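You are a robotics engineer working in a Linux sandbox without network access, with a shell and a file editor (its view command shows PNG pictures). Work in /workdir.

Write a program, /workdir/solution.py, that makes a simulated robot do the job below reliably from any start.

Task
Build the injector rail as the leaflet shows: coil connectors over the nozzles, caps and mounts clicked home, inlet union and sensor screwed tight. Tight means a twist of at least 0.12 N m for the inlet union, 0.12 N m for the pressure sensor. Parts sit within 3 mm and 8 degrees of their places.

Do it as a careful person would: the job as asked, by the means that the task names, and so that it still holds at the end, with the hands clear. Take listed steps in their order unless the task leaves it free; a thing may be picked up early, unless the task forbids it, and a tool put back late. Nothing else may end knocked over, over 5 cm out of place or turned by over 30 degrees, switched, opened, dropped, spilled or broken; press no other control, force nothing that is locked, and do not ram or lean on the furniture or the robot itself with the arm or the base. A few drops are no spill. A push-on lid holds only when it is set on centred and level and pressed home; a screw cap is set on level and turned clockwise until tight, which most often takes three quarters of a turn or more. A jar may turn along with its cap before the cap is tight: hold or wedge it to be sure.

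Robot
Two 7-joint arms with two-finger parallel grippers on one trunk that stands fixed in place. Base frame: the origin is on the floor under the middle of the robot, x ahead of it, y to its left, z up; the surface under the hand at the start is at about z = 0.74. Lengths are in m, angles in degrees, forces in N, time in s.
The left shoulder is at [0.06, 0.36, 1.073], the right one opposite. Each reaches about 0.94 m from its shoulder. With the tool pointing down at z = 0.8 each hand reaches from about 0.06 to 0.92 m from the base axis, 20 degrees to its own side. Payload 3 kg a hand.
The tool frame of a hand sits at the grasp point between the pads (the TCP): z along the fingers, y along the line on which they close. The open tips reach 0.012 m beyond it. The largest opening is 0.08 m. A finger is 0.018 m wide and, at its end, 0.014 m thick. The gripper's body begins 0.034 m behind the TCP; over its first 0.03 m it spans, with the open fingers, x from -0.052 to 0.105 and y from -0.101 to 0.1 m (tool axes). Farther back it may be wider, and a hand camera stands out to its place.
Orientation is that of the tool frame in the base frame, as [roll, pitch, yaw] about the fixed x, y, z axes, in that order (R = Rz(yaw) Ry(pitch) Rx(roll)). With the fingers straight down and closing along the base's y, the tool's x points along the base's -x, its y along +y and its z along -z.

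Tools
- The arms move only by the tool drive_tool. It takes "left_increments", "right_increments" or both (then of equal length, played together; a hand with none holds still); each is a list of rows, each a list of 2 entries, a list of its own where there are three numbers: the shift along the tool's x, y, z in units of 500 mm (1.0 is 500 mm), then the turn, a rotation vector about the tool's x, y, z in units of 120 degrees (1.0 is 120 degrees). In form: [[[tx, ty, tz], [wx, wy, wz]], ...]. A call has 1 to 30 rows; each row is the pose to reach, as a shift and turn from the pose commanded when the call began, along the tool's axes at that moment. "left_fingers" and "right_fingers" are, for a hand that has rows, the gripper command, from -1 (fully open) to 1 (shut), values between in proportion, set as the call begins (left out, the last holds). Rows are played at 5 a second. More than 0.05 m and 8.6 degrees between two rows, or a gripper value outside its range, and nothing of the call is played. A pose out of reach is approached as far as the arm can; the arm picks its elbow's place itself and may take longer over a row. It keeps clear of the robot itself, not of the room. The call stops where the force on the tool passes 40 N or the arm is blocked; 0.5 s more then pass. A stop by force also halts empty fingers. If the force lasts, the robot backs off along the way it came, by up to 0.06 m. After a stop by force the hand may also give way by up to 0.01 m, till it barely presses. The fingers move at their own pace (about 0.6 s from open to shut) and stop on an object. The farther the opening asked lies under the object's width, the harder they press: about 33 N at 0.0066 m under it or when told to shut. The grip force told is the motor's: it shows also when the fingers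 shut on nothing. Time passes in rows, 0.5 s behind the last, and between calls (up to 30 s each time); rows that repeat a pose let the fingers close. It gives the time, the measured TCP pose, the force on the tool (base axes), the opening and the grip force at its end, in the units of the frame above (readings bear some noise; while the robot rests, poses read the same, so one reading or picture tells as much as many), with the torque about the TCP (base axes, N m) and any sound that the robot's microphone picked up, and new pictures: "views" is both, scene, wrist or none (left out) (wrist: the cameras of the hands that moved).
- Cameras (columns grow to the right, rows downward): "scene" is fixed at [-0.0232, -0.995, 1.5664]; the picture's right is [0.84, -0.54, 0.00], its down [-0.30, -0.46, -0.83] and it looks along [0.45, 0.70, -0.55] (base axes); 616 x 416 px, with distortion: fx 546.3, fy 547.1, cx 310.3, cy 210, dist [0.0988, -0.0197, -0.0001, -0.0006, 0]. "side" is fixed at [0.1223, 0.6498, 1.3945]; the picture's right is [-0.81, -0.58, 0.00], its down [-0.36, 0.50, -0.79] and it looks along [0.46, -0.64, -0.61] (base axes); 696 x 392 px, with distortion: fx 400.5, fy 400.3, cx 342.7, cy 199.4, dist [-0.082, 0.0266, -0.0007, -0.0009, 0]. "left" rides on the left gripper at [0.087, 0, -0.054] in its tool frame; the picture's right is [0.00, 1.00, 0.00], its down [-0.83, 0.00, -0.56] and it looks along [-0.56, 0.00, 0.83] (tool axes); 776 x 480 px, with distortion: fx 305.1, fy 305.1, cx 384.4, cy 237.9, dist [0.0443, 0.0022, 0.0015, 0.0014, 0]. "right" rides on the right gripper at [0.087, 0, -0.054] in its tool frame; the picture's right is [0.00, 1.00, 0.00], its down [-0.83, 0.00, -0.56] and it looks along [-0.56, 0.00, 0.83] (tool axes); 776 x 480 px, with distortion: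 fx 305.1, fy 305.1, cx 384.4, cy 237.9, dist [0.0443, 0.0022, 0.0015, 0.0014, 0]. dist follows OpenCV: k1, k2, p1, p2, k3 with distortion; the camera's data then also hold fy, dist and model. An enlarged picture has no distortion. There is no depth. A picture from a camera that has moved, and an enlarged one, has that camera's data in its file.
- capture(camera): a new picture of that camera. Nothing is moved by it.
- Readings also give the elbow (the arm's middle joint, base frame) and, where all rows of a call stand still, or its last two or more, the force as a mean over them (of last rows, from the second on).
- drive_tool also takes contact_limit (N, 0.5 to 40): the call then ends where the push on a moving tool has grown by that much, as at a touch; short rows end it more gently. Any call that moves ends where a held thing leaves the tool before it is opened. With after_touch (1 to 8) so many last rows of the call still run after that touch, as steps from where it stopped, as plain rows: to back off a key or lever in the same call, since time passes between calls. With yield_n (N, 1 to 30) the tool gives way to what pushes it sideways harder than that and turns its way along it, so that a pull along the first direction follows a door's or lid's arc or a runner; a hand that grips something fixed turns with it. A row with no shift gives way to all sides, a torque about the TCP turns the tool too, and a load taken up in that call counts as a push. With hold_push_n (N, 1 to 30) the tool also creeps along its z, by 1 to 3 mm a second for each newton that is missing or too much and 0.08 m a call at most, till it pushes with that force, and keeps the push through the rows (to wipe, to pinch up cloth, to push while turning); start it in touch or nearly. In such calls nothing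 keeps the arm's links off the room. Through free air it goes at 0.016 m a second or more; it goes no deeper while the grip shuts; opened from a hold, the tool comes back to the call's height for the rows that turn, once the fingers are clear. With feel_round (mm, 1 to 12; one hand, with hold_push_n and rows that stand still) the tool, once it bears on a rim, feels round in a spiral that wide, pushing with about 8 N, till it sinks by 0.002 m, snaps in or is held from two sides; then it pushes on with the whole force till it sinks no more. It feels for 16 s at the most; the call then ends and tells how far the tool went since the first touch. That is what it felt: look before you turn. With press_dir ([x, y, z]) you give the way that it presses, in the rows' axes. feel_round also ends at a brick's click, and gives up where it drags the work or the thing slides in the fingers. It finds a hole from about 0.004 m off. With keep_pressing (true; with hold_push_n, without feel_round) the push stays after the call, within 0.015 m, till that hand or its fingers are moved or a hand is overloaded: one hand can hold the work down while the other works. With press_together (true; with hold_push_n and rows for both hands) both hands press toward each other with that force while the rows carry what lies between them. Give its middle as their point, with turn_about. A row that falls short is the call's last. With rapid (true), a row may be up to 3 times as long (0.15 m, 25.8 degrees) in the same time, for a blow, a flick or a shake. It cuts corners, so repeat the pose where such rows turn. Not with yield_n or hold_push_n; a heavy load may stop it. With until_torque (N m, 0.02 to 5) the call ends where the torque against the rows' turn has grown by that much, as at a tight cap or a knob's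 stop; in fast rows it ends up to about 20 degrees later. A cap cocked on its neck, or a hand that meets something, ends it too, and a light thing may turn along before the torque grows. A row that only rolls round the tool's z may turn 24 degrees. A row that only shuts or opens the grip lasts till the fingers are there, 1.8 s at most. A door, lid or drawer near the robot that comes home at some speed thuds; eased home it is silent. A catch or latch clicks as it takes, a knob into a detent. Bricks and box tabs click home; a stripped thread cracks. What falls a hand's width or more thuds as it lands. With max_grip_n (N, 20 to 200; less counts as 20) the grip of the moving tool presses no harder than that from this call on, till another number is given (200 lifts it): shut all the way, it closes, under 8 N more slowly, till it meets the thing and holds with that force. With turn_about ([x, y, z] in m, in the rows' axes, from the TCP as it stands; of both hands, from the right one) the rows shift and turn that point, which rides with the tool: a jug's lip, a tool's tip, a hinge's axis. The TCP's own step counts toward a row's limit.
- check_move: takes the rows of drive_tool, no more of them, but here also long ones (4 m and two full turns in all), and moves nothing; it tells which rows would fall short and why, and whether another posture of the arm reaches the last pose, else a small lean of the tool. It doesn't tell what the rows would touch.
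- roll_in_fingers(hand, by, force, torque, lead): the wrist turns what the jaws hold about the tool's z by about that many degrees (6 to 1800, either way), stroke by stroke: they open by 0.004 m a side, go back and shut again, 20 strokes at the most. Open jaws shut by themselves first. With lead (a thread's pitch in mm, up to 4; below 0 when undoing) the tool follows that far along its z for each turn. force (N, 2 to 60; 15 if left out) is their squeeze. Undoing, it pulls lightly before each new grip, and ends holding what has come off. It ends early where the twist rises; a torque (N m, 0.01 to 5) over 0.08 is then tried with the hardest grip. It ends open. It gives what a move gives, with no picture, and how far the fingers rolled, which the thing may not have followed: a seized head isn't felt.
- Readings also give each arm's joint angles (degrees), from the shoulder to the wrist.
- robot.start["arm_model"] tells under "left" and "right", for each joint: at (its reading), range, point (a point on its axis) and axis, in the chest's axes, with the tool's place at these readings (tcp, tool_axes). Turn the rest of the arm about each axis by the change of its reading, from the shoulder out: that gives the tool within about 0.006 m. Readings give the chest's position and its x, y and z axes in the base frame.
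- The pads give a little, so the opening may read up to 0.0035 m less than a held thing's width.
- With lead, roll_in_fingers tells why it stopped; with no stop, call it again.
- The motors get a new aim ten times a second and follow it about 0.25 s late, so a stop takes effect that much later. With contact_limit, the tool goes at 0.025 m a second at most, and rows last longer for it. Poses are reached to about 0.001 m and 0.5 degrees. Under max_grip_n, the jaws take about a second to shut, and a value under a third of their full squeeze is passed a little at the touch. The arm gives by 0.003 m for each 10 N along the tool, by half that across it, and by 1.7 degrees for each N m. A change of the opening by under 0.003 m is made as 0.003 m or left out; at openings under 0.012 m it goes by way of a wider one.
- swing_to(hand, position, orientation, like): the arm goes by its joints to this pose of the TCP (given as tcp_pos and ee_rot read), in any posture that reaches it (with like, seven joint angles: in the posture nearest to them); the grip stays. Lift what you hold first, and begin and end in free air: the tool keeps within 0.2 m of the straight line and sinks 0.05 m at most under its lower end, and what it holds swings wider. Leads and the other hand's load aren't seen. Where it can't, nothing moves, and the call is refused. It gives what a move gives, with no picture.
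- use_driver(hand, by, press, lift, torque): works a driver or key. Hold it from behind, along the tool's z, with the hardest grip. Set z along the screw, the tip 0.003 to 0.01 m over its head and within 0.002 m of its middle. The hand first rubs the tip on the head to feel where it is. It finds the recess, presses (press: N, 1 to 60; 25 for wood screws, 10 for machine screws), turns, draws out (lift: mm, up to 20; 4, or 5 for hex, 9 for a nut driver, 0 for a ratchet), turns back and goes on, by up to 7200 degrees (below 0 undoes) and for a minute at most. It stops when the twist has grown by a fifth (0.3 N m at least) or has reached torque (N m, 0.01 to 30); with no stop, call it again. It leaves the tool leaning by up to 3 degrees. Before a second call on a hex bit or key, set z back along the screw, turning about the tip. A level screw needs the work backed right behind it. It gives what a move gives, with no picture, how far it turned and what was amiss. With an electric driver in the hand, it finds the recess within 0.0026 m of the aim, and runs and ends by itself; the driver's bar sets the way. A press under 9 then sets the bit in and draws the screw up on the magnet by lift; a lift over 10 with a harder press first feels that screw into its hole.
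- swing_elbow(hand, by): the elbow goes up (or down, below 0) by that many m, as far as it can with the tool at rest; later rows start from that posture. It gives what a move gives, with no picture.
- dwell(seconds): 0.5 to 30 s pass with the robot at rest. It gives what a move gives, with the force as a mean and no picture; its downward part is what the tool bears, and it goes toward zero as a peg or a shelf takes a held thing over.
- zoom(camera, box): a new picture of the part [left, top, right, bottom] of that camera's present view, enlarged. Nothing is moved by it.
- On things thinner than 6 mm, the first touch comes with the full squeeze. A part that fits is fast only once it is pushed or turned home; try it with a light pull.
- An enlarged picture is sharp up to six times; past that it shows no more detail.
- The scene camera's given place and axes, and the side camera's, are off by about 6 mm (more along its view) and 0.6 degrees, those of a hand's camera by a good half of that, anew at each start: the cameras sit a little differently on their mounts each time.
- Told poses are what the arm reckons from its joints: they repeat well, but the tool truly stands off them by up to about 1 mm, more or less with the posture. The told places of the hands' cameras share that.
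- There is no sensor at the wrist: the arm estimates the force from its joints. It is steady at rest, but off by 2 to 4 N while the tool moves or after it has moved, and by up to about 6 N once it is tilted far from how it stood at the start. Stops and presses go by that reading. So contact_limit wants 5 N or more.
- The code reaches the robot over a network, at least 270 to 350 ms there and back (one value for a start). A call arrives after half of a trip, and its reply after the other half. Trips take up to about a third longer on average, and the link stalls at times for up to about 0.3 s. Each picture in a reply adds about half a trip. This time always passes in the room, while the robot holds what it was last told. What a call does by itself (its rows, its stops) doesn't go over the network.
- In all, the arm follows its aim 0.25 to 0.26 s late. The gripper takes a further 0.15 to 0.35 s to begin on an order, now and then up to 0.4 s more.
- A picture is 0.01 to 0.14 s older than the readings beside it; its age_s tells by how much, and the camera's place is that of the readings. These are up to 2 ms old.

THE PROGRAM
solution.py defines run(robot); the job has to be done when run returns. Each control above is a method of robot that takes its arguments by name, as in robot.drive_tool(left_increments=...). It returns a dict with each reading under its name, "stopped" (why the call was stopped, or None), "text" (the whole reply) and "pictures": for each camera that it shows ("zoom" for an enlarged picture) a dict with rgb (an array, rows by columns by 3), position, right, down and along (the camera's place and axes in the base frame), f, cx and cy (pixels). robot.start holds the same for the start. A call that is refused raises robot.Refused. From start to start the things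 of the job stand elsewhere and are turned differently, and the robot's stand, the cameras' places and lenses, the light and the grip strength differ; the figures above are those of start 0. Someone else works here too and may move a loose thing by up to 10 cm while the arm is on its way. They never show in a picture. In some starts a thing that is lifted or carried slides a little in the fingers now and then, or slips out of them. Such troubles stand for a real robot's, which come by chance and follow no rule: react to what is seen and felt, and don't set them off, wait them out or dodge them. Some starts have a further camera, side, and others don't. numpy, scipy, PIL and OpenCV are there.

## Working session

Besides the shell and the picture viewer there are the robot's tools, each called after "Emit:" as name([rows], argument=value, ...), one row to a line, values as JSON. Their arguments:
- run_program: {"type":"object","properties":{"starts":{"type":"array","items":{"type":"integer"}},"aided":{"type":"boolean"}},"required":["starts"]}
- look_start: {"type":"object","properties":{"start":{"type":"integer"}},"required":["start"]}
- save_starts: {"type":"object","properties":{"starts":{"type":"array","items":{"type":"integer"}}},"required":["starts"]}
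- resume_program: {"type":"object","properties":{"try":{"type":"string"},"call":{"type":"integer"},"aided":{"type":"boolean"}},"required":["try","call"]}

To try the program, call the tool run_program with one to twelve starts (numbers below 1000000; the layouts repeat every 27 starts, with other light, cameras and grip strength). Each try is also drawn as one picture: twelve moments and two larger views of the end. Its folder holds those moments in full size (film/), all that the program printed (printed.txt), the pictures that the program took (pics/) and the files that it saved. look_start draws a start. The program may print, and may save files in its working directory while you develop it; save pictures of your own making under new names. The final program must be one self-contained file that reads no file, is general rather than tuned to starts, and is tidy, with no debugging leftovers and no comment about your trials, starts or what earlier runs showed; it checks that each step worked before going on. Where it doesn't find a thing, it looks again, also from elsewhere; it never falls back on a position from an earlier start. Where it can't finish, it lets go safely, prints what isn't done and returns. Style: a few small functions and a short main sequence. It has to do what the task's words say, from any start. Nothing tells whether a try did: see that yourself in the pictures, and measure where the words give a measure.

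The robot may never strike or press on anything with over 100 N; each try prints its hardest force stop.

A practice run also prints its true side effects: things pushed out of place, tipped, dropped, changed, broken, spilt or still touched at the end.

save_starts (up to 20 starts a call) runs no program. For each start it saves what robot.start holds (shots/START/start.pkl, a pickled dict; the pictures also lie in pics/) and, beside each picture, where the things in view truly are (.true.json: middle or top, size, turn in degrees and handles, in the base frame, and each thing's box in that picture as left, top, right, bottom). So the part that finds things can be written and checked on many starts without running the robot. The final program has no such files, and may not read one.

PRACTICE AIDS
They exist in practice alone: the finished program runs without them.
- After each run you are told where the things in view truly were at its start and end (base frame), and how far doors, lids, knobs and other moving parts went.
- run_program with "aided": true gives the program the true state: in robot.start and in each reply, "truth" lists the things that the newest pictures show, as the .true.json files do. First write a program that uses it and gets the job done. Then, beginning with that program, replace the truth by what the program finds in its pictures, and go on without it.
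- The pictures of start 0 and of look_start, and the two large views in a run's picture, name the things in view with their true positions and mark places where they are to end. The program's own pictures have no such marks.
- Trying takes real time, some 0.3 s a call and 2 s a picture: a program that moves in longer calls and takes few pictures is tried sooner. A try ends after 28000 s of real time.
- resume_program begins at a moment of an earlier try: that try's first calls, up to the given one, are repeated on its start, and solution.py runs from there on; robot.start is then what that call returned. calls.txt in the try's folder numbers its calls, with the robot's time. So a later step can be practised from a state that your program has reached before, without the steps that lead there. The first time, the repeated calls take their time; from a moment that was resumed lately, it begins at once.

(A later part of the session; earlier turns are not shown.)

```bash
cd /workdir/dev/src; cat d_arm.py e_bench.py
```

```text
# ---------------------------------------------------------------- the arms

TIP = 12.4              # the fingertips beyond the grasp point
CRUISE = TABLE + 135    # the grasp point's height on the way, above all parts


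def down(point, yaw=0, pitch=0):
    """A tool pose with the fingers down. Pitch swings them away from the camera's side."""
    return pose(point, yaw * Z) @ pose(turn=(180 - pitch) * Y)


def raised(tool, height=CRUISE):
    return moved(tool, max(0, height - tool[2, 3]) * Z)


def hand_boxes(opening):
    """The hand in the tool frame as boxes (x, y and z range): fingers, body, camera, wrist."""
    fingers = [((-wide, wide), sorted(side * (opening / 2 + np.array(thick))), long)
               for side in (-1, 1) for wide, thick, long in
               ((9, (0, 15), (-6, TIP)), (10, (0, 20), (-14, -6)), (10.5, (4, 26), (-34, -14)))]
    return np.array(fingers + [((-21, 21), (-102, 102), (-108, -33)), ((-52, 0), (-16, 16), (-85, -45)),
                               ((70, 112), (-25, 25), (-85, -48)), ((0, 80), (-10, 10), (-125, -70)),
                               ((-45, 45), (-45, 45), (-200, -100))])


@cache
def hand_corners(opening):
    return np.vstack([box(*ranges) for ranges in hand_boxes(opening)])


@cache
def finger_shape(opening):
    return Shape(*[("black", box(*ranges)) for ranges in hand_boxes(opening)[:7]], step=20)


class Chain:
    """An arm's joints."""

    def __init__(self, model, chest, side):
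        self.side, self.rest, self.axes = side, np.array(model["at"]), unit(np.array(model["axis"]))
        self.points = 1000 * (np.array(model["point"]) + chest)
        self.tool = pose(1000 * (np.array(model["tcp"]) + chest), rotvec(np.array(model["tool_axes"]).T))
        self.low, self.high = (np.array(model["range"]) + (8, -8)).T
        self.low[2:4], self.high[2:4] = (-40, 42), (40, 171)    # elbow up, and never quite straight

    def frames(self, joints):
        """The tool's pose, and a point on each joint and its axis."""
        motion, points, axes = np.eye(4), [], []
        for point, way, turn in zip(self.points, self.axes, joints - self.rest):
            points.append(apply(motion, point))
            axes.append(motion[:3, :3] @ way)
            motion = motion @ pose(point, way * turn) @ pose(-point)
        return motion @ self.tool, np.array(points), np.array(axes)

    def stance(self, tool):
        """Roughly how the arm stands for a tool pose: its heading, stretch and last joint."""
        reach = apply(tool, -207 * Z) - self.points[0]
        stretch = norm(reach - 88 * unit(reach - axis(tool) * (reach @ axis(tool))))
        roll = self.side * (bearing(axis(tool, 1)) - 90 - bearing(reach))
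        return bearing(reach), stretch, wrap(roll + 45) - 45

    def strain(self, tool):
        """How awkward a tool pose is."""
        heading, stretch, roll = self.stance(tool)
        return (((stretch - 480) / 180) ** 4 + ((roll + 45) / 130) ** 4 + (heading / 45) ** 4
                + angle(axis(tool), -Z) / 15)

    def solve(self, tool):
        """Joint angles for a tool pose, or None."""
        heading, stretch, roll = self.stance(tool)
        joints = np.array([-self.side * heading, 15, 0, 120, 0, 45, roll])
        for _ in range(25 if stretch < 725 else 0):
            joints = joints.clip(self.low, self.high)
            now, points, axes = self.frames(joints)
            error = np.append(np.degrees(place(tool) - place(now)) / 300, rotvec(tool @ inv(now)))
            if norm(error) < 0.1:
                return joints
            effect = np.hstack([np.cross(axes, place(now) - points) / 300, axes]).T
            ease = np.where((self.low < joints) & (joints < self.high), (1, 1, 0.2, 1, 1, 1, 1), 0.005)
            step = ease * (effect.T @ np.linalg.solve(effect * ease @ effect.T + 1e-4 * np.eye(6), error))
            joints = joints + step * min(1, 25 / abs(step).max())
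        return None

    def balls(self, joints):
        """Centres and radii of balls that cover the elbow, the wrist and the hand's corners."""
        tool, points, axes = self.frames(joints)
        centres = np.vstack([points[3], points[5], points[5] + 75 * axes[5],
                             apply(tool, [-130 * Z, -230 * Z, *hand_corners(50)])])
        return centres, np.pad([110, 65, 55, 85, 65], (0, len(centres) - 5))


class Arm:
    """One arm with its hand and camera. What it holds is kept in the tool frame."""

    def __init__(self, robot, name, side):
        self.robot, self.name, self.side = robot, name, side
        self.chain = Chain(robot.start["arm_model"][name], robot.start["chest position"], side)
        self.park = down((380, 350 * side, TABLE + 290))
        self.held, self.heard, self.gains = None, "", 1
        self.read(robot.start)
        self.lens = lens = robot.start["pictures"][name]
        axes = np.column_stack([lens["right"], lens["down"], lens["along"]])
        self.mount = inv(self.tool) @ pose(1000 * np.array(lens["position"]), rotvec(axes))

    def read(self, reply):
        turn = Rotation.from_euler("xyz", reply[f"{self.name}_ee_rot"], degrees=True)
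        self.tool = pose(1000 * np.array(reply[f"{self.name}_tcp_pos"]), turn.as_rotvec(degrees=True))
        self.joints = np.array(reply[f"{self.name}_joint angles"])
        self.opening = 1000 * reply[f"{self.name}_opening"]
        self.heard += "".join(line for line in reply["text"].splitlines() if line.startswith("heard"))

    @property
    def load(self):
        """The held part where it is in the room."""
        return Thing(self.held.kind, self.tool @ self.held.at)

    @property
    def parked(self):
        return norm(place(self.tool) - place(self.park)) < 10

    def call(self, control, **arguments):
        """Works a control of the robot and tells why it stopped, if it did."""
        opening = self.opening
        try:
            reply = getattr(self.robot, control)(**arguments)
        except self.robot.Refused as refusal:
            raise Setback(f"{control} was refused: {refusal}") from refusal
        self.read(reply)
        if self.held and self.opening < min(3, opening):
            name, self.held = self.held.kind.name, None
            raise Setback(f"the {name} slipped out of the {self.name} hand")
        return reply["stopped"]

    def drive(self, goal, step=30, settle=2, opening=None, **options):
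        """Moves the tool in a straight line, by that step in each row."""
        change = inv(self.tool) @ goal
        shift, turn = place(change), rotvec(change)
        count = int(min(max(norm(shift) / step, norm(turn) / 8) + 1, 30 - settle))
        shares = np.minimum(np.arange(1, count + settle + 1) / count, 1)
        options[f"{self.name}_increments"] = [[list(k * shift / 500), list(k * turn / 120)] for k in shares]
        if opening is not None:
            options[f"{self.name}_fingers"] = float(np.clip(1 - opening / 40, -1, 1))
        return self.call("drive_tool", **options)

    def reach(self, goal, **options):
        """Drives to a pose that has to be reached."""
        stopped = self.drive(goal, **options)
        if norm(place(goal) - place(self.tool)) > 2.5:
            raise Setback(f"the {self.name} hand fell short: {stopped or 'out of reach'}")

    def swing(self, goal, joints):
        turn = Rotation.from_matrix(goal[:3, :3]).as_euler("xyz", degrees=True)
        stopped = self.call("swing_to", hand=self.name, position=list(place(goal) / 1000),
                            orientation=list(turn), like=list(joints))
        if stopped:
            raise Setback(f"the {self.name} arm was stopped: {stopped}")

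    def grip(self, opening):
        if opening:
            self.held = None
        self.drive(self.tool, settle=1, opening=opening)

    def zoom(self, frame):
        picture = self.robot.zoom(camera=self.name, box=[round(edge) for edge in frame])["pictures"]["zoom"]
        return View(balanced(picture["rgb"], self.gains), picture["f"], (picture["cx"], picture["cy"]),
                    self.tool @ self.mount)

    def look(self, point=None, radius=0):
        """The camera's whole view, or the part of it round a point, enlarged."""
        half = centre = whole = np.array(self.lens["rgb"].shape[1::-1]) / 2
        if radius:
            *across, depth = apply(inv(self.tool @ self.mount), point)
            ray = np.array(across) / max(depth, 30)
            pixel = self.lens["f"] * ray * (1 + self.lens.get("dist", [0])[0] * ray @ ray)
            half = whole * np.clip(radius * self.lens["f"] / max(depth, 30) / whole[1], 1 / 6, 1)
            centre = np.clip(pixel + (self.lens["cx"], self.lens["cy"]), half, 2 * whole - half)
        view = self.zoom([*(centre - half), *(centre + half)])
        view.screens = [(finger_shape(round(self.opening + 2)), self.tool)]
        return view

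    def calibrate(self):
        """Learns the camera's colour cast from the table and its true place from the open fingers."""
        self.gains = white_balance(self.look().rgb[150:, 100:-100])
        views = [self.zoom(frame) for frame in ([20, 310, 295, 480], [474, 310, 749, 480])]
        score, fingers = Fingers().find([view.seen_from(self.tool) for view in views])
        if score > 0.5:
            self.mount = inv(fingers) @ self.mount
        return score > 0.5

    def check_grip(self):
        """Measures how the held part sits between the fingers. Tells how far it has slid."""
        held = self.held
        view = self.look(self.load.middle, held.kind.shape.radius + 10).seen_from(self.tool)
        score, at = fit_held(view, held)
        if score < 0.42:
            raise Setback(f"the {held.kind.name} cannot be made out in the {self.name} hand")
        self.held = Thing(held.kind, at)
        return held.distance(at)


# ---------------------------------------------------------------- what is where

class Table:
    """A map of the table top: where it ends, and where tall things stand along its far side."""

    CELL = 2
    xs, ys = np.arange(150, 1000, CELL), np.arange(-800, 900, CELL)
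    grid = np.dstack([*np.meshgrid(xs, ys, indexing="ij"), np.full((len(xs), len(ys)), TABLE)])

    def __init__(self):
        self.votes = np.zeros(self.grid.shape[:2])
        self.near, self.right, self.left = 330, -480, 480
        self.far = np.full(len(self.ys), 700)

    def flatten(self, view, image):
        """A picture's values laid onto the map."""
        pixels = np.float32(view.project(self.grid))
        return cv2.remap(np.float32(image), pixels[..., 0], pixels[..., 1], cv2.INTER_LINEAR)

    def learn(self, view, things):
        """Adds a view to the map. Where known things lie, there is table too."""
        smooth = view.tensor[..., 0] + view.tensor[..., 2] < 150
        votes = np.where((view.colours["wood"] > 0.5) & smooth, 1, -1) * view.clear()
        self.votes += self.flatten(view, votes) * unit(view.eye - self.grid)[..., 2] ** 6
        covered = np.zeros(self.votes.shape, np.uint8)
        for thing in things:
            cells = ((thing.cloud - self.grid[0, 0]) / self.CELL)[:, 1::-1].astype(np.int32)
            cv2.fillConvexPoly(covered, cv2.convexHull(cells), 1)
        other = (self.votes <= 0) & ~ndimage.maximum_filter(covered > 0, 25)
        beside = self.ys[other[(350 < self.xs) & (self.xs < 750)].mean(0) > 0.85]
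        self.right = beside[beside < -380].max(initial=self.ys[0])
        self.left = beside[beside > 480].min(initial=self.ys[-1])
        before = self.xs[other[:, abs(self.ys) < 400].mean(1) > 0.85]
        self.near = before[before < 330].max(initial=self.xs[0])
        tall = ndimage.grey_opening(other, (5, 50)) & (self.xs > 700)[:, None]
        tall[-1] = True
        self.far = ndimage.grey_opening(self.xs[tall.argmax(0)], 50)

    def room(self, points):
        """How far points are from a wall that may rise beside the table, or from the tall things."""
        x, y, z = np.moveaxis(points, -1, 0)
        far = np.interp(y.clip(self.right + 30, self.left - 30), self.ys, self.far)
        return np.minimum.reduce([y - min(self.right, -480) + 25, self.left + 25 - y, far + (z - TABLE) / 6 - x])

    def holds(self, points, margin):
        x, y, _ = np.moveaxis(points, -1, 0)
        return np.minimum.reduce([self.room(points), x - self.near, y - self.right, self.left - y]) > margin


class Bench:
    """The arms and all that is known of the table."""

    def __init__(self, robot):
        self.arms = [Arm(robot, "left", 1), Arm(robot, "right", -1)]
        self.table = Table()
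        self.loose = []
        self.seats = [Seat(kind, spot) for kind in LEAFLET for spot in kind.spots]

    def other(self, arm):
        return self.arms[arm is self.arms[0]]

    def all(self, kind):
        return [thing for thing in self.loose if thing.kind is kind]

    @property
    def rail(self):
        if not self.all(RAIL):
            raise Setback("the rail is not where it was")
        return self.all(RAIL)[0]

    def seated(self, seat):
        return Thing(seat.kind, self.rail.at @ pose((*seat.spot, seat.kind.home)))

    def things(self, but=None):
        fitted = [self.seated(seat) for seat in self.seats
                  if seat.filled and seat is not but and self.all(RAIL)]
        return [thing for thing in self.loose if thing is not but] + fitted

    def missing(self):
        """The sorts of thing of which not all are accounted for."""
        known = [thing.kind for thing in self.loose + [arm.held for arm in self.arms if arm.held]
                 + [seat for seat in self.seats if seat.filled]]
        return [kind for kind in (RAIL, *LEAFLET) if known.count(kind) < max(len(kind.spots), 1)]

    def cloud(self, point, but=None):
        """Points on all things near a point."""
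        points = np.vstack([np.zeros((0, 3))] + [thing.cloud for thing in self.things(but)])
        return points[norm((points - point)[:, :2], axis=1) < 170]

    def look(self, arm, point=None, radius=0, but=None):
        """A view that knows which things may hide others in it."""
        view = arm.look(point, radius)
        held = [arm.load] if arm.held else []
        view.screens += [(thing.kind.shape, thing.at) for thing in self.things(but) + held
                         if view.shows(thing.cloud[::20]).any()]
        return view


def peaks(image, least, spacing):
    """The places of a map's highest values. The caller may blank more of it meanwhile."""
    while image.max() > least:
        point = Table.grid[np.unravel_index(image.argmax(), image.shape)]
        image[norm(Table.grid - point, axis=2) < spacing] = 0
        yield point


def standing_out(view, thing):
    """The share of bare table just outside a thing's outline; -1 if the thing is largely hidden."""
    distance = cv2.distanceTransform(1 - view.silhouette(thing.kind.shape, thing.at), cv2.DIST_L2, 3)
    halo = abs(distance / view.scale(thing.middle) - 3) < 2
    return view.colours["wood"][halo].mean() if view.shows(thing.cloud).mean() > 0.65 else -1


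def identify(view, point, kinds=LEAFLET, reach=20, level=TABLE):
    """The part that a view shows near a point, or None."""
    offsets = view.project(point) - np.moveaxis(np.indices(view.size), 0, -1)
    near = norm(offsets, axis=2).T < reach * view.scale(point)
    best, found = 0, None
    for kind in kinds:
        if kind.colour and view.colours[kind.colour][near].sum() < 40 * view.scale(point) ** 2:
            continue
        for rest in kind.rests:
            slack = (2, 2, 0.8, 4, 4, 6) if kind.sides and 0 < rest[0] < 180 else (2, 2, 0.7, 0.4, 0.4, 6)
            score, at = fit(view, kind.shape, resting(kind, rest, point, level), reach, slack)
            rating = score + 0.3 * standing_out(view, Thing(kind, at)) + 0.02 * (rest == kind.rests[0])
            if rating > max(best, 0.68 if kind.colour else 0.78):
                best, found = rating, Thing(kind, at, rating)
    return found


def follow(bench, arm, thing, point, radius):
    """Measures the rail or the plate anew, round a point. Tells whether it is still there."""
    view = bench.look(arm, point, radius, but=thing)
    guesses = [moved(grounded(thing.kind, thing.at), turn=turn * Z) for turn in (0, -3, 3, -6, 6)]
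    guesses = [pose(place(at) * (1, 1, 0) + TABLE * Z, bearing(axis(at, 0)) * Z) for at in guesses]
    score, at = fit(view, thing.kind.shape, guesses, 12, (2, 2, 0.7, 0.2, 0.2, 2))
    if score > 0.45:
        thing.at = at
    return score > 0.45


def find_large(bench, arm, view):
    """Looks for the rail and the plate, as far as their places are not known."""
    for kind in (PLATE, RAIL):
        if bench.all(kind):
            continue
        wood, clear = view.colours["wood"], view.clear()
        filled = ndimage.uniform_filter(bench.table.flatten(view, (1 - wood) * clear), 35)
        bare = ndimage.uniform_filter(bench.table.flatten(view, wood * clear), 130)
        fits = [fit(view, kind.shape, resting(kind, (0, 0), point), 70, (2, 2, 0.7, 0.2, 0.2, 2))
                for point in itertools.islice(peaks((filled > 0.8) * (filled + bare), 1.2, 70), 6)]
        score, at = max(fits, key=first, default=(0, None))
        if score > 0.52 and view.shows(apply(at, kind.shape.cloud)).mean() > 0.6:
            bench.loose.append(Thing(kind, at))
            view.screens += [(thing.kind.shape, thing.at) for thing in bench.things()
                             if norm(thing.middle - place(at)) < 120]


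def forget_moved(bench, view):
    """Forgets things where the view shows bare table."""
    for thing in list(bench.loose):
        points = apply(thing.at, thing.kind.shape.face(apply(inv(thing.at), view.eye), 300)[0])
        seen = view.shows(points + 3 * unit(view.eye - points))
        if seen.mean() > 0.5 and norm(thing.middle - view.eye) < 420:
            columns, rows = view.project(points[seen]).astype(int).T
            if view.colours["wood"][rows, columns].mean() > (0.6 if thing.kind.spots else 0.2):
                bench.loose.remove(thing)
                view.screens = [screen for screen in view.screens if screen[1] is not thing.at]


def find_parts(bench, arm, view):
    """Takes a closer look at whatever lies on the table unexplained."""
    table = bench.table
    steep = unit(view.eye - table.grid)[..., 2] > 0.6
    odd = ndimage.gaussian_filter(table.flatten(view, view.odd()) * steep * table.holds(table.grid, 6), 2)
    for spot in itertools.islice(peaks(odd, 0.4, 20), 25):
        point = view.onto(view.project(spot), (TABLE + 12) * Z)
        found = identify(bench.look(arm, point, 45), point)
        if found:
            bench.loose = [thing for thing in bench.loose
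                           if not thing.kind.spots or norm(thing.middle - found.middle) > 14] + [found]
            covered = table.flatten(view, view.silhouette(found.kind.shape, found.at))
            odd[ndimage.maximum_filter(covered, 9) > 0] = 0


def scan(bench, arm, mapping=False):
    """Brings all that this arm's camera shows up to date."""
    view = bench.look(arm)
    forget_moved(bench, view)
    find_large(bench, arm, view)
    if mapping:
        bench.table.learn(view, bench.all(RAIL) + bench.all(PLATE))
    find_parts(bench, arm, view)
```

```bash
cd /workdir/dev/src; cat f_plan.py
```

```text
# ---------------------------------------------------------------- planning

SPARE = 10              # how much wider than a part the fingers open
PITCHES = (0, 12, -12, 25, -25, -45)


def gap(points, tool, opening):
    """The least distance from the hand to any of the points."""
    local = apply(inv(tool), points)
    local, boxes = local[local[:, 2] < TIP + 15, None], hand_boxes(opening)
    return norm(local - local.clip(boxes[..., 0], boxes[..., 1]), axis=2).min(initial=15)


def leeway(bench, arm, joints):
    """How far an arm in this posture is from the wall and the stands, and how high above the table."""
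    centres, radii = arm.chain.balls(joints)
    return (bench.table.room(centres) - radii).min(), (centres[:, 2] - radii).min() - TABLE


def can_take(bench, arm, tool):
    """Whether an arm can safely have its tool in this pose while the other one is parked."""
    apart = norm((place(tool) - place(bench.other(arm).park))[:2]) > 260
    joints = arm.chain.solve(tool) if apart else None
    return joints is not None and np.greater(leeway(bench, arm, joints), (15, 0.8)).all()


def ranked(bench, arm, tools, but=None):
    """Of (tool pose, opening) pairs, those that an arm can come down to, with their costs; easiest first."""
    rated = []
    for tool, opening in tools:
        if arm.chain.stance(tool)[1] < 725:
            room = gap(bench.cloud(place(tool), but), tool, opening)
            if room > 1.5:
                turn = norm(rotvec(inv(arm.tool) @ tool))
                rated.append((arm.chain.strain(tool) + 15 / room + turn / 300, tool, opening))
    for cost, tool, opening in sorted(rated, key=first):
        if can_take(bench, arm, tool) and can_take(bench, arm, raised(tool)):
            yield cost, tool, opening


def route(bench, arm, goal):
    """Tool poses and joint angles by which an arm can swing to a goal, above all parts."""
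    ends, hub = (arm.tool, goal), np.array([450, 200 * arm.side, TABLE + 260])
    room, height = leeway(bench, arm, arm.joints)
    least = min(5, room - 5), min(100, height - 15)
    for stops in ([], [raised(end, CRUISE + 60) for end in ends],
                  [moved(end, hub - place(end)) for end in ends]):
        postures = [arm.chain.solve(tool) for tool in (*stops, goal)]
        if all(joints is not None for joints in postures) and all(
                np.greater(leeway(bench, arm, joints), least).all()
                for leg in itertools.pairwise([arm.joints, *postures]) for joints in np.linspace(*leg, 16)):
            return zip((*stops, goal), postures)
    raise Setback(f"the {arm.name} arm has no safe way to go")


def span(thing, tool):
    """From where to where a thing reaches along the line on which the fingers close."""
    x, y, z = apply(inv(tool), thing.cloud).T
    y = y[(abs(x) < 9) & (abs(z) < TIP)]
    return (y.min(), y.max()) if len(y) else (0, 0)


def grasp(thing, point, yaw, pitch):
    """A tool pose that has a thing midway between the fingers, and the opening to come with."""
    tool = down(point, yaw, pitch)
    tips = apply(tool, hand_corners(0)[:8])[:, 2].min()
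    tool = moved(tool, max(0, thing.cloud[:, 2].min() + 2 - tips, TABLE + 1.5 - tips) * Z)
    ends = span(thing, tool)
    return tool @ pose(np.mean(ends) * Y), np.ptp(ends) + SPARE


def grasps(thing):
    """All ways to take a part: from above if it stands, by its flanks or its ends if it lies."""
    kind = thing.kind
    if 45 < thing.tilt < 135:
        along, across = axis(thing.at), np.cross(axis(thing.at), Z)
        holds = [(thing.middle + shift * way, bearing(way) + turn)
                 for way in (along, across) for turn in (0, 180) for shift in (0, -5, 5)]
    else:
        point = thing.middle + (kind.top - kind.shape.length / 2) * Z
        holds = [(point, bearing(axis(thing.at, 0)) + turn) for turn in range(0, 360, 90 if kind is COIL else 15)]
    return [grasp(thing, point, yaw, pitch) for pitch in PITCHES for point, yaw in holds]


def seat_pose(bench, arm, seat, held):
    """(cost, tool pose, opening) for putting a part that is held like this into its seat, or None."""
    seated = bench.seated(seat)
    opening = np.ptp(span(held, np.eye(4))) + SPARE
    tools = [seated.at @ pose(seat.kind.drop * Z, turn * Z) @ inv(held.at)
             for turn in range(0, 360, 360 if seat.kind is COIL else 15)]
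    if seat.kind.joint == "screw":
        roomy = bench.table.room(seated.middle + 60 * Z) > 125
        tools = [tool for tool in tools if roomy and angle(axis(tool), -Z) < 20]
    return next(ranked(bench, arm, [(tool, opening) for tool in tools], but=seat), None)


def from_above(kind):
    """A part in the tool frame, held by its top."""
    return Thing(kind, inv(down(kind.shape.middle * Y + kind.top * Z)))


def direct_picks(bench, thing, seat):
    """(cost, arm, tool pose, opening) of picks from which a part can go on to its seat."""
    kind = thing.kind
    for arm in bench.arms:
        if thing.tilt < 30:
            for cost, tool, opening in ranked(bench, arm, grasps(thing), but=thing):
                if onward := seat_pose(bench, arm, seat, Thing(kind, inv(tool) @ thing.at)):
                    yield cost + onward[0], arm, tool, opening
                    break
        elif thing.tilt < 135 and kind.flank:
            by_foot = grasp(thing, apply(thing.at, kind.flank * Z), bearing(axis(thing.at)), 0)
            for cost, tool, opening in ranked(bench, arm, [by_foot], but=thing):
                if onward := seat_pose(bench, bench.other(arm), seat, from_above(kind)):
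                    yield cost + onward[0], arm, tool, opening


def best_lean(held):
    """(cost, pitch) at which to set a held part down: upright if it will stay so, else on its side."""
    steady = 3 if held.kind.flank else 25
    tilts = {pitch: angle(axis(down(0 * Z, 0, pitch) @ held.at), Z) for pitch in range(-46, 27)}
    return min(((tilt if tilt < steady else 60 + abs(tilt - 90)) / 5 + abs(pitch) / 50, pitch)
               for pitch, tilt in tilts.items())


def aside_picks(bench, thing):
    """(cost, arm, tool pose, opening) of picks from which a part can be set down elsewhere."""
    for arm in bench.arms:
        for cost, tool, opening in ranked(bench, arm, grasps(thing), but=thing):
            yield cost + best_lean(Thing(thing.kind, inv(tool) @ thing.at))[0], arm, tool, opening


def best_pick(things, picks):
    """The easiest pick of any of the things as (thing, arm, tool pose, opening), or None."""
    options = [(cost - 0.7 * (not arm.parked), thing, arm, *rest)
               for thing in things for cost, arm, *rest in picks(thing)]
    return min(options, key=first)[1:] if options else None


def next_pick(bench, seat):
    """What to pick for a seat: a part to fit, else one to lay out better, else what is in its way."""
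    parts = bench.all(seat.kind)
    beside = [thing for thing in bench.loose
              if thing.kind.spots and any(norm(thing.middle - part.middle) < 70 for part in parts)]
    pick = (best_pick(parts, lambda thing: direct_picks(bench, thing, seat))
            or best_pick(parts, lambda thing: aside_picks(bench, thing))
            or best_pick(beside, lambda thing: aside_picks(bench, thing)))
    if not pick:
        raise Setback(f"no {seat.kind.name} can be picked up")
    return pick


def free_spots(bench, keep_off=()):
    """Bare places within reach of both arms; roomy and central ones first."""
    spots = box(range(390, 700, 20), range(-240, 241, 20), [TABLE])
    points = np.vstack([thing.cloud[::5] for thing in (*bench.things(), *keep_off)] + [0 * Z])
    room = norm((spots[:, None] - points)[..., :2], axis=2).min(1)
    order = np.argsort(norm(spots - (480, 0, TABLE), axis=1) - 3 * np.minimum(room, 80))
    return spots[order][(bench.table.holds(spots, 60) & (room > 35))[order]]


def rest_poses(bench, arm, keep_off=()):
    """(tool pose, opening) at which an arm can set down what it holds."""
    pitch = best_lean(arm.held)[1]
    opening = np.ptp(span(arm.held, np.eye(4))) + SPARE
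    lowest = apply(down(0 * Z, 0, pitch), np.vstack([arm.held.cloud, hand_corners(0) + 1.5 * Z]))[:, 2].min()
    for spot in free_spots(bench, keep_off)[:40:2]:
        tools = [(down(spot - lowest * Z, yaw, pitch), opening) for yaw in range(0, 360, 45)]
        for _, tool, _ in ranked(bench, arm, tools):
            yield tool, opening


def in_reach(bench, seat):
    held = from_above(seat.kind)
    return any(seat_pose(bench, arm, seat, Thing(held.kind, pose(turn=turn * Z) @ held.at))
               for turn in (0, 180) for arm in bench.arms)
```

```bash
cd /workdir/dev/src; cat g_steps.py z_dev.py; cat ../ed.py
```

```text
# ---------------------------------------------------------------- moving about

def near(a, b, distance, degrees):
    return norm(place(a) - place(b)) < distance and norm(rotvec(inv(a) @ b)) < degrees


def rise(arm):
    if arm.tool[2, 3] < CRUISE - 10:
        stopped = arm.drive(raised(arm.tool), step=20, settle=1)
        if arm.tool[2, 3] < CRUISE - 10:
            raise Setback(f"the {arm.name} hand did not rise: {stopped}")


def lower(arm, goal, **options):
    """Lowers the tool, slowly over the last stretch. Tells why it stopped, if it did."""
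    return (arm.drive(moved(goal, 12 * Z), step=5, settle=0, contact_limit=8, **options)
            or arm.drive(goal, step=2, settle=1, contact_limit=8))


def travel(bench, arm, goal):
    rise(arm)
    if not near(arm.tool, goal, 6, 6):
        for tool, joints in route(bench, arm, goal):
            arm.swing(tool, joints)


def go_over(bench, arm, tool):
    """Parks the other arm and brings this one above a tool pose."""
    travel(bench, bench.other(arm), bench.other(arm).park)
    travel(bench, arm, raised(tool))


def calibrate(bench, arm):
    for x in (400, 440, 480):
        go_over(bench, arm, down((x, 250 * arm.side, TABLE + 160), 0, -30))
        if arm.calibrate():
            return


def scan_from(bench, x, y, yaw=0, mapping=False):
    """Scans the table from above a place, or from as near it as an arm can safely get."""
    y = np.clip(y, bench.table.right + 130, bench.table.left - 130)
    arm, tool = bench.arms[int(y < 0)], down((x, y, TABLE + 230), yaw)
    if can_take(bench, arm, tool):
        go_over(bench, arm, tool)
        scan(bench, arm, mapping)


def survey(bench):
    for arm in bench.arms:
        calibrate(bench, arm)
        for x, y in (420, 90), (640, 90), (640, 320), (420, 320), (420, 550), (640, 550):
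            if bench.table.holds(np.array([x, (y - 80) * arm.side, TABLE]), 0):
                scan_from(bench, x, y * arm.side, mapping=True)


def search_for_missing(bench, point):
    """Looks over the table from several sides, starting near a point, until all things are found."""
    for yaw in (0, 90, -90):
        sights = box((420, 570, 720), np.arange(bench.table.right + 150, bench.table.left, 190), [TABLE])
        for sight in sorted(sights, key=lambda sight: norm(sight - point)):
            if bench.missing():
                scan_from(bench, *sight[:2], yaw)


# ---------------------------------------------------------------- handling parts

def close_on(arm, thing):
    """Shuts the fingers on a thing and checks by their opening that they have it."""
    ends = span(thing, arm.tool)
    arm.grip(0)
    if not max(np.ptp(ends) - 6, 3) < arm.opening < np.ptp(ends) + 3:
        arm.grip(np.ptp(ends) + SPARE)
        raise Setback(f"the {arm.name} hand did not get hold of the {thing.kind.name}")
    arm.held = Thing(thing.kind, pose(-np.mean(ends) * Y) @ inv(arm.tool) @ thing.at)


def pick(bench, thing, arm, tool, opening):
    """Picks a part up, unless a last look shows that it lies otherwise than planned for."""
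    go_over(bench, arm, tool)
    level = thing.cloud[:, 2].min()
    found = identify(bench.look(arm, thing.middle, 45, but=thing), thing.middle, [thing.kind],
                     level=level if level > TABLE + 6 else TABLE)
    if not found:
        bench.loose.remove(thing)
        raise Setback(f"the {thing.kind.name} is not where it was")
    shift, turn = found.middle - thing.middle, rotvec(found.at @ inv(thing.at))[2]
    changed = norm(shift) > 5 or abs(turn) > 10 or angle(axis(found.at), axis(thing.at)) > 15
    thing.at = found.at
    if changed:
        return
    if stopped := lower(arm, moved(tool, shift * (1, 1, 0), turn * Z), opening=opening):
        raise Setback(f"the {arm.name} hand met something beside the {thing.kind.name}: {stopped}")
    close_on(arm, thing)
    bench.loose.remove(thing)
    rise(arm)


def taking_height(held):
    """How far up a part held across the other hand has to grip to clear the holding fingers."""
    return max(held.kind.top, apply(inv(held.at), box((-9, 9), [0], (-6, TIP)))[:, 2].max() + TIP + 0.6)


def can_hand_over(bench, giver, seat):
    held = giver.held
    return (held.kind.flank and angle(axis(held.at), -X) < 25 and taking_height(held) < held.kind.top + 4.5
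            and seat_pose(bench, bench.other(giver), seat, from_above(held.kind)))


def hand_over(bench, giver, seat):
    """Passes a part held across by its foot to the other hand, which takes it by its top."""
    def taking(part):
        return down(apply(part.at, taking_height(giver.held) * Z), bearing(-axis(part.at)), part.tilt)

    taker, kind = bench.other(giver), seat.kind
    meeting = max(box((420, 480, 540, 600), [0], [CRUISE + 25]),
                  key=lambda point: min(norm((bench.rail.cloud - point)[:, :2], axis=1).min(), 80))
    go_over(bench, giver, down(meeting, -90 * giver.side, 45))
    giver.check_grip()
    if not can_hand_over(bench, giver, seat):
        return
    part = giver.load
    travel(bench, taker, taking(part) @ pose(-90 * Z))
    try:
        taker.reach(taking(part) @ pose(-28 * Z), step=20, opening=36)
        view = taker.look(part.middle, 32)
        view.screens.append((finger_shape(round(giver.opening)), giver.tool))
        score, part.at = fit(view, kind.shape, [part.at], 6, (2, 2, 2, 1, 1, 1), unit(part.middle - view.eye))
        if score < 0.42 or taker.drive(taking(part), step=4, settle=1, contact_limit=6):
            raise Setback(f"the {kind.name} could not be taken over")
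        close_on(taker, part)
        giver.held = None
    finally:
        empty = giver if taker.held else taker
        empty.grip(36)
        empty.drive(empty.tool @ pose(-60 * Z), step=20, settle=0)


def set_down(bench, arm, suits=lambda thing: True, keep_off=()):
    """Puts the held part on a bare place, if possible such that it suits what comes next."""
    options = list(itertools.islice(rest_poses(bench, arm, keep_off), 40))
    if not options:
        raise Setback(f"there is no room for the {arm.held.kind.name}")
    tool, opening = next((option for option in options if suits(Thing(arm.held.kind, option[0] @ arm.held.at))),
                         options[0])
    go_over(bench, arm, tool)
    lower(arm, moved(tool, -1 * Z))
    bench.loose.append(arm.load)
    arm.grip(opening)
    rise(arm)


# ---------------------------------------------------------------- fitting parts

def sight_rail(bench, arm, seat, radius):
    rail = bench.rail
    if not follow(bench, arm, rail, apply(rail.at, (*seat.spot, seat.kind.mouth)), radius):
        bench.loose.remove(rail)
        raise Setback("the rail is not where it was")


def aim(bench, arm, seat, height):
    """The tool pose that has the held part in line with its seat, its foot at that height."""
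    heading = 0 if seat.kind is COIL else bearing(axis(inv(bench.rail.at) @ arm.load.at, 0))
    return bench.rail.at @ pose((*seat.spot, height), heading * Z) @ inv(arm.held.at)


def foot_height(bench, arm):
    return place(inv(bench.rail.at) @ arm.load.at)[2]


def go_over_seat(bench, arm, seat):
    if not (planned := seat_pose(bench, arm, seat, arm.held)):
        raise Setback(f"the {seat.kind.name} cannot be put in as it is held")
    go_over(bench, arm, planned[1])


def line_up(bench, arm, seat):
    """Brings the held part just above its seat, measuring the grip and the rail on the way."""
    go_over_seat(bench, arm, seat)
    arm.check_grip()
    sight_rail(bench, arm, seat, 110)
    go_over_seat(bench, arm, seat)
    arm.reach(aim(bench, arm, seat, seat.kind.mouth + 11), step=15)
    arm.check_grip()
    sight_rail(bench, arm, seat, 60)
    arm.reach(aim(bench, arm, seat, seat.kind.mouth + 8))


def insert(bench, arm, seat):
    kind = seat.kind
    line_up(bench, arm, seat)
    arm.heard = ""
    arm.drive(aim(bench, arm, seat, kind.home + kind.drop - 2), step=2, contact_limit=8)
    if foot_height(bench, arm) > kind.mouth - 1.5:
        arm.drive(arm.tool, hold_push_n=10, feel_round=4)
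        arm.drive(moved(arm.tool, (kind.home + kind.drop - 2 - foot_height(bench, arm)) * Z), step=2, contact_limit=8)
        if foot_height(bench, arm) > kind.mouth - 1.5:
            raise Setback(f"the {kind.name} did not go into its seat")
    seat.filled = True
    if kind.joint == "click":
        press(arm, seat)
    elif kind.joint == "screw" and norm(from_above(kind).middle[:2] - arm.held.middle[:2]) < 1.5:
        screw(arm, seat)
    arm.grip(arm.opening + SPARE * bool(arm.held))
    inspect(bench, arm, seat)


def press(arm, seat):
    arm.drive(arm.tool, settle=7, hold_push_n=28)
    seat.fastened = "snap" in arm.heard or "click" in arm.heard


def screw(arm, seat):
    arm.held = None
    for _ in range(2):
        if stopped := arm.call("roll_in_fingers", hand=arm.name, by=1440, force=30, torque=0.18, lead=1.5):
            seat.fastened = "torque asked" in stopped
            return


def inspect(bench, arm, seat):
    rise(arm)
    sight_rail(bench, arm, seat, 80)
    seated, kind = bench.seated(seat), seat.kind
    view = bench.look(arm, apply(seated.at, kind.top * Z), 35, but=seat)
    guesses = [seated.at @ pose(lift * Z, turn * Z)
               for lift in (0, 2, 4) for turn in range(0, 360 // (kind.sides or 360), 10)]
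    score, at = fit(view, kind.shape, guesses, 1, (0.3, 0.3, 2, 1, 1, 6))
    print("inspect", round(score, 2), place(inv(seated.at) @ at), rotvec(inv(seated.at) @ at), seat.fastened)
    seat.checked = True


def advance(bench, seat):
    """Takes the next step toward a finished seat."""
    arm = next((arm for arm in bench.arms if arm.held), None)
    if not arm:
        pick(bench, *next_pick(bench, seat))
    elif arm.held.kind is not seat.kind:
        set_down(bench, arm)
    elif seat_pose(bench, arm, seat, arm.held):
        insert(bench, arm, seat)
    elif can_hand_over(bench, arm, seat):
        hand_over(bench, arm, seat)
    else:
        set_down(bench, arm, lambda thing: any(direct_picks(bench, thing, seat)))


def look_round(bench):
    """Finds out what is where after a setback."""
    arm = min(bench.arms, key=lambda arm: (arm.parked, not arm.held))
    go_over(bench, arm, arm.tool)
    scan(bench, arm)
    search_for_missing(bench, place(arm.tool))


def complete(bench, seat):
    upset = bool(bench.missing())
    for _ in range(12):
        try:
            if upset:
                look_round(bench)
            advance(bench, seat)
            upset = False
        except Setback as setback:
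            print(f"{seat.kind.name}: {setback}")
            upset = True
        if seat.checked or seat.filled:
            return


def run(robot):
    bench = Bench(robot)
    survey(bench)
    for seat in bench.seats:
        complete(bench, seat)
    for arm in bench.arms:
        travel(bench, arm, arm.park)

# ================================================================ DEV LOGGING
import time, pickle, sys as _sys, functools
np.set_printoptions(precision=1,suppress=True,linewidth=200)
_G=globals(); _S=dict(n=0,v=0,t0=time.time(),clock=0,truth=None,d=0)
_F=open('log.txt','w'); _print=print
def _log(*a): _print(f"[{_S['n']} {_S['clock']:.0f}s]"+' '*_S['d'],*a,flush=True,file=_F)
def print(*a):
    _log('PRINT',*a)
    if a[0]!='inspect': _print(f"[{_S['n']}]",*a)
def _d(x):
    if isinstance(x,Thing): return f"{x.kind.name}@{x.middle-TABLE*Z} t{x.tilt:.0f} h{bearing(axis(x.at,0)):.0f}"
    if isinstance(x,Arm): return x.name
    if isinstance(x,Seat): return f"{x.kind.name}{x.spot}"
    if isinstance(x,np.ndarray) and x.shape==(4,4): return f"{place(x)-TABLE*Z} y{wrap(bearing(axis(x,1))-90):.0f} p{np.degrees(np.arcsin(-x[2,0])):.0f}"
    if isinstance(x,(float,np.floating)): return f"{x:.2f}"
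    if isinstance(x,Bench) or callable(x): return ''
    return str(x)
def _trace(name):
    f=_G[name]
    def g(*a,**k):
        _log(name.upper(),*[_d(x) for x in a]); _S['d']+=1
        try: return f(*a,**k)
        finally: _S['d']-=1
    _G[name]=g
for _n in 'pick hand_over set_down insert press screw inspect search_for_missing look_round fasten move_rail'.split():
    if _n in _G: _trace(_n)
class _Robot:
    def __init__(s,r): s.r=r; s.start=r.start; s.Refused=r.Refused
    def __getattr__(s,n):
        def g(**k):
            _S['n']+=1; o=getattr(s.r,n)(**k); _S['clock']=o.get('clock',_S['clock'])
            if o.get('truth'): _S['truth']=o['truth']
            if n!='zoom':
                x=[l for l in o['text'].split('\n') if l and not l.startswith(('left_','right_','chest','clock','truth','left joints','right joints'))]
                h=k.get('hand') or ('left' if 'left_increments' in k else 'right')
                if x or 'hold_push_n' in k or k.get(h+'_fingers')==1: _log('  <',n,h,np.array(o[h+'_tcp_pos'])*1000-TABLE*Z,'F',o[h+'_contact_force'],'op',round(o[h+'_opening']*1000,1),[l.replace('the force on the tool changed by as much as was asked; the commanded pose now lies on the row\'s line, as far along as the tool got','touch') for l in x])
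            return o
        return g
_KN={id(k.shape):k for k in (RAIL,PLATE,*LEAFLET)}
def _snap(view,items,tag):
    im=np.clip(view.rgb,0,255).astype(np.uint8)
    pickle.dump(dict(jpg=cv2.imencode('.jpg',im,[1,95])[1],focal=view.focal,centre=view.centre,camera=view.camera,items=[(k.name,at) for k,at in items],
        screens=[(_KN[id(s)].name if id(s) in _KN else round(-2*s.pieces[0][:,1].max()),at) for s,at in view.screens],truth=_S['truth']),open(f"v{_S['n']:04d}_{tag}.pkl",'wb'))
_fit=fit
def fit(view,shape,guesses,*a):
    s,at=_fit(view,shape,guesses,*a); who=_sys._getframe(1).f_code.co_name
    if who not in('identify','find_large'):
        _log('  fit',who,f'{s:.2f}',apply(at,shape.middle)-apply(guesses[0],shape.middle),rotvec(at@inv(guesses[0]))); _snap(view,[(_KN[id(shape)],at),(_KN[id(shape)],guesses[0])],who)
    _S.setdefault('fits',[]).append((round(float(s),2),_KN[id(shape)].name))
    return s,at
_fh=fit_held
def fit_held(view,held):
    s,at=_fh(view,held); _log('  fit check_grip',f'{s:.2f}',Thing(held.kind,at).middle-held.middle,rotvec(at@inv(held.at))); _snap(view,[(held.kind,at),(held.kind,held.at)],'check_grip'); return s,at
_identify=identify
def identify(view,point,*a,**k):
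    _S['fits']=[]; t=_identify(view,point,*a,**k); _log('  identify',point-TABLE*Z,'->',_d(t),t and round(t.score,2),sorted(_S['fits'])[::-1][:2]); _snap(view,[(t.kind,t.at)] if t else [],'id'); return t
_fp=find_parts
def find_parts(bench,arm,view): _snap(view,[],'scan'); _fp(bench,arm,view)
_scan=scan
def scan(bench,arm,*a,**k):
    _log('SCAN',arm.name,_d(arm.tool)); _scan(bench,arm,*a,**k); t=bench.table
    _log('  missing',[k.name for k in bench.missing()],'large',[_d(x) for x in bench.loose if not x.kind.spots],'table',t.near,t.right,t.left,t.far[(t.ys>t.right+30)&(t.ys<t.left-30)][::50])
_foot=foot_height
def foot_height(bench,arm):
    h=_foot(bench,arm); _log('  depth',round(arm.held.kind.mouth-h,1),'xy',place(inv(bench.rail.at)@arm.load.at)[:2]); return h
def _dump(bench,f):
    pickle.dump(dict(table=bench.table.__dict__,loose=[(t.kind.name,t.at) for t in bench.loose],arms=[(a.mount,a.gains,a.held and (a.held.kind.name,a.held.at)) for a in bench.arms],seats=[(s.filled,s.fastened,s.checked) for s in bench.seats]),open(f,'wb'))
_survey=survey
class _Stop(Exception): pass
def survey(bench):
    _S['bench']=bench; _survey(bench); _dump(bench,'survey.pkl'); _log('SURVEYED',len(bench.loose),'missing',[k.name for k in bench.missing()],f"real {time.time()-_S['t0']:.0f}")
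    if _G.get('SURVEY_ONLY'): raise _Stop
_run=run
def run(robot):
    try: _run(_Robot(robot))
    except _Stop: pass
    print('END',f"real {time.time()-_S['t0']:.0f} cpu {time.process_time():.0f}")
def sub(f,a,b):
    import glob
    f=glob.glob(f'/workdir/dev/src/{f}_*.py')[0]
    s=open(f).read(); assert s.count(a)==1,(f,a,s.count(a)); open(f,'w').write(s.replace(a,b,1))
def func(f,name,new):
    "replace a top-level function or a method"
    import glob,re
    f=glob.glob(f'/workdir/dev/src/{f}_*.py')[0]; L=open(f).read().split('\n')
    I=[i for i,l in enumerate(L) if re.match(rf'\s*(def|class) {name}\b',l)]; assert len(I)==1,(name,I); i=I[0]
    ind=len(L[i])-len(L[i].lstrip()); j=i+1
    while j<len(L) and (not L[j].strip() or len(L[j])-len(L[j].lstrip())>ind): j+=1
    if new:
        while not L[j-1].strip(): j-=1
    L[i:j]=new.strip('\n').split('\n') if new else []; open(f,'w').write('\n'.join(L))
```

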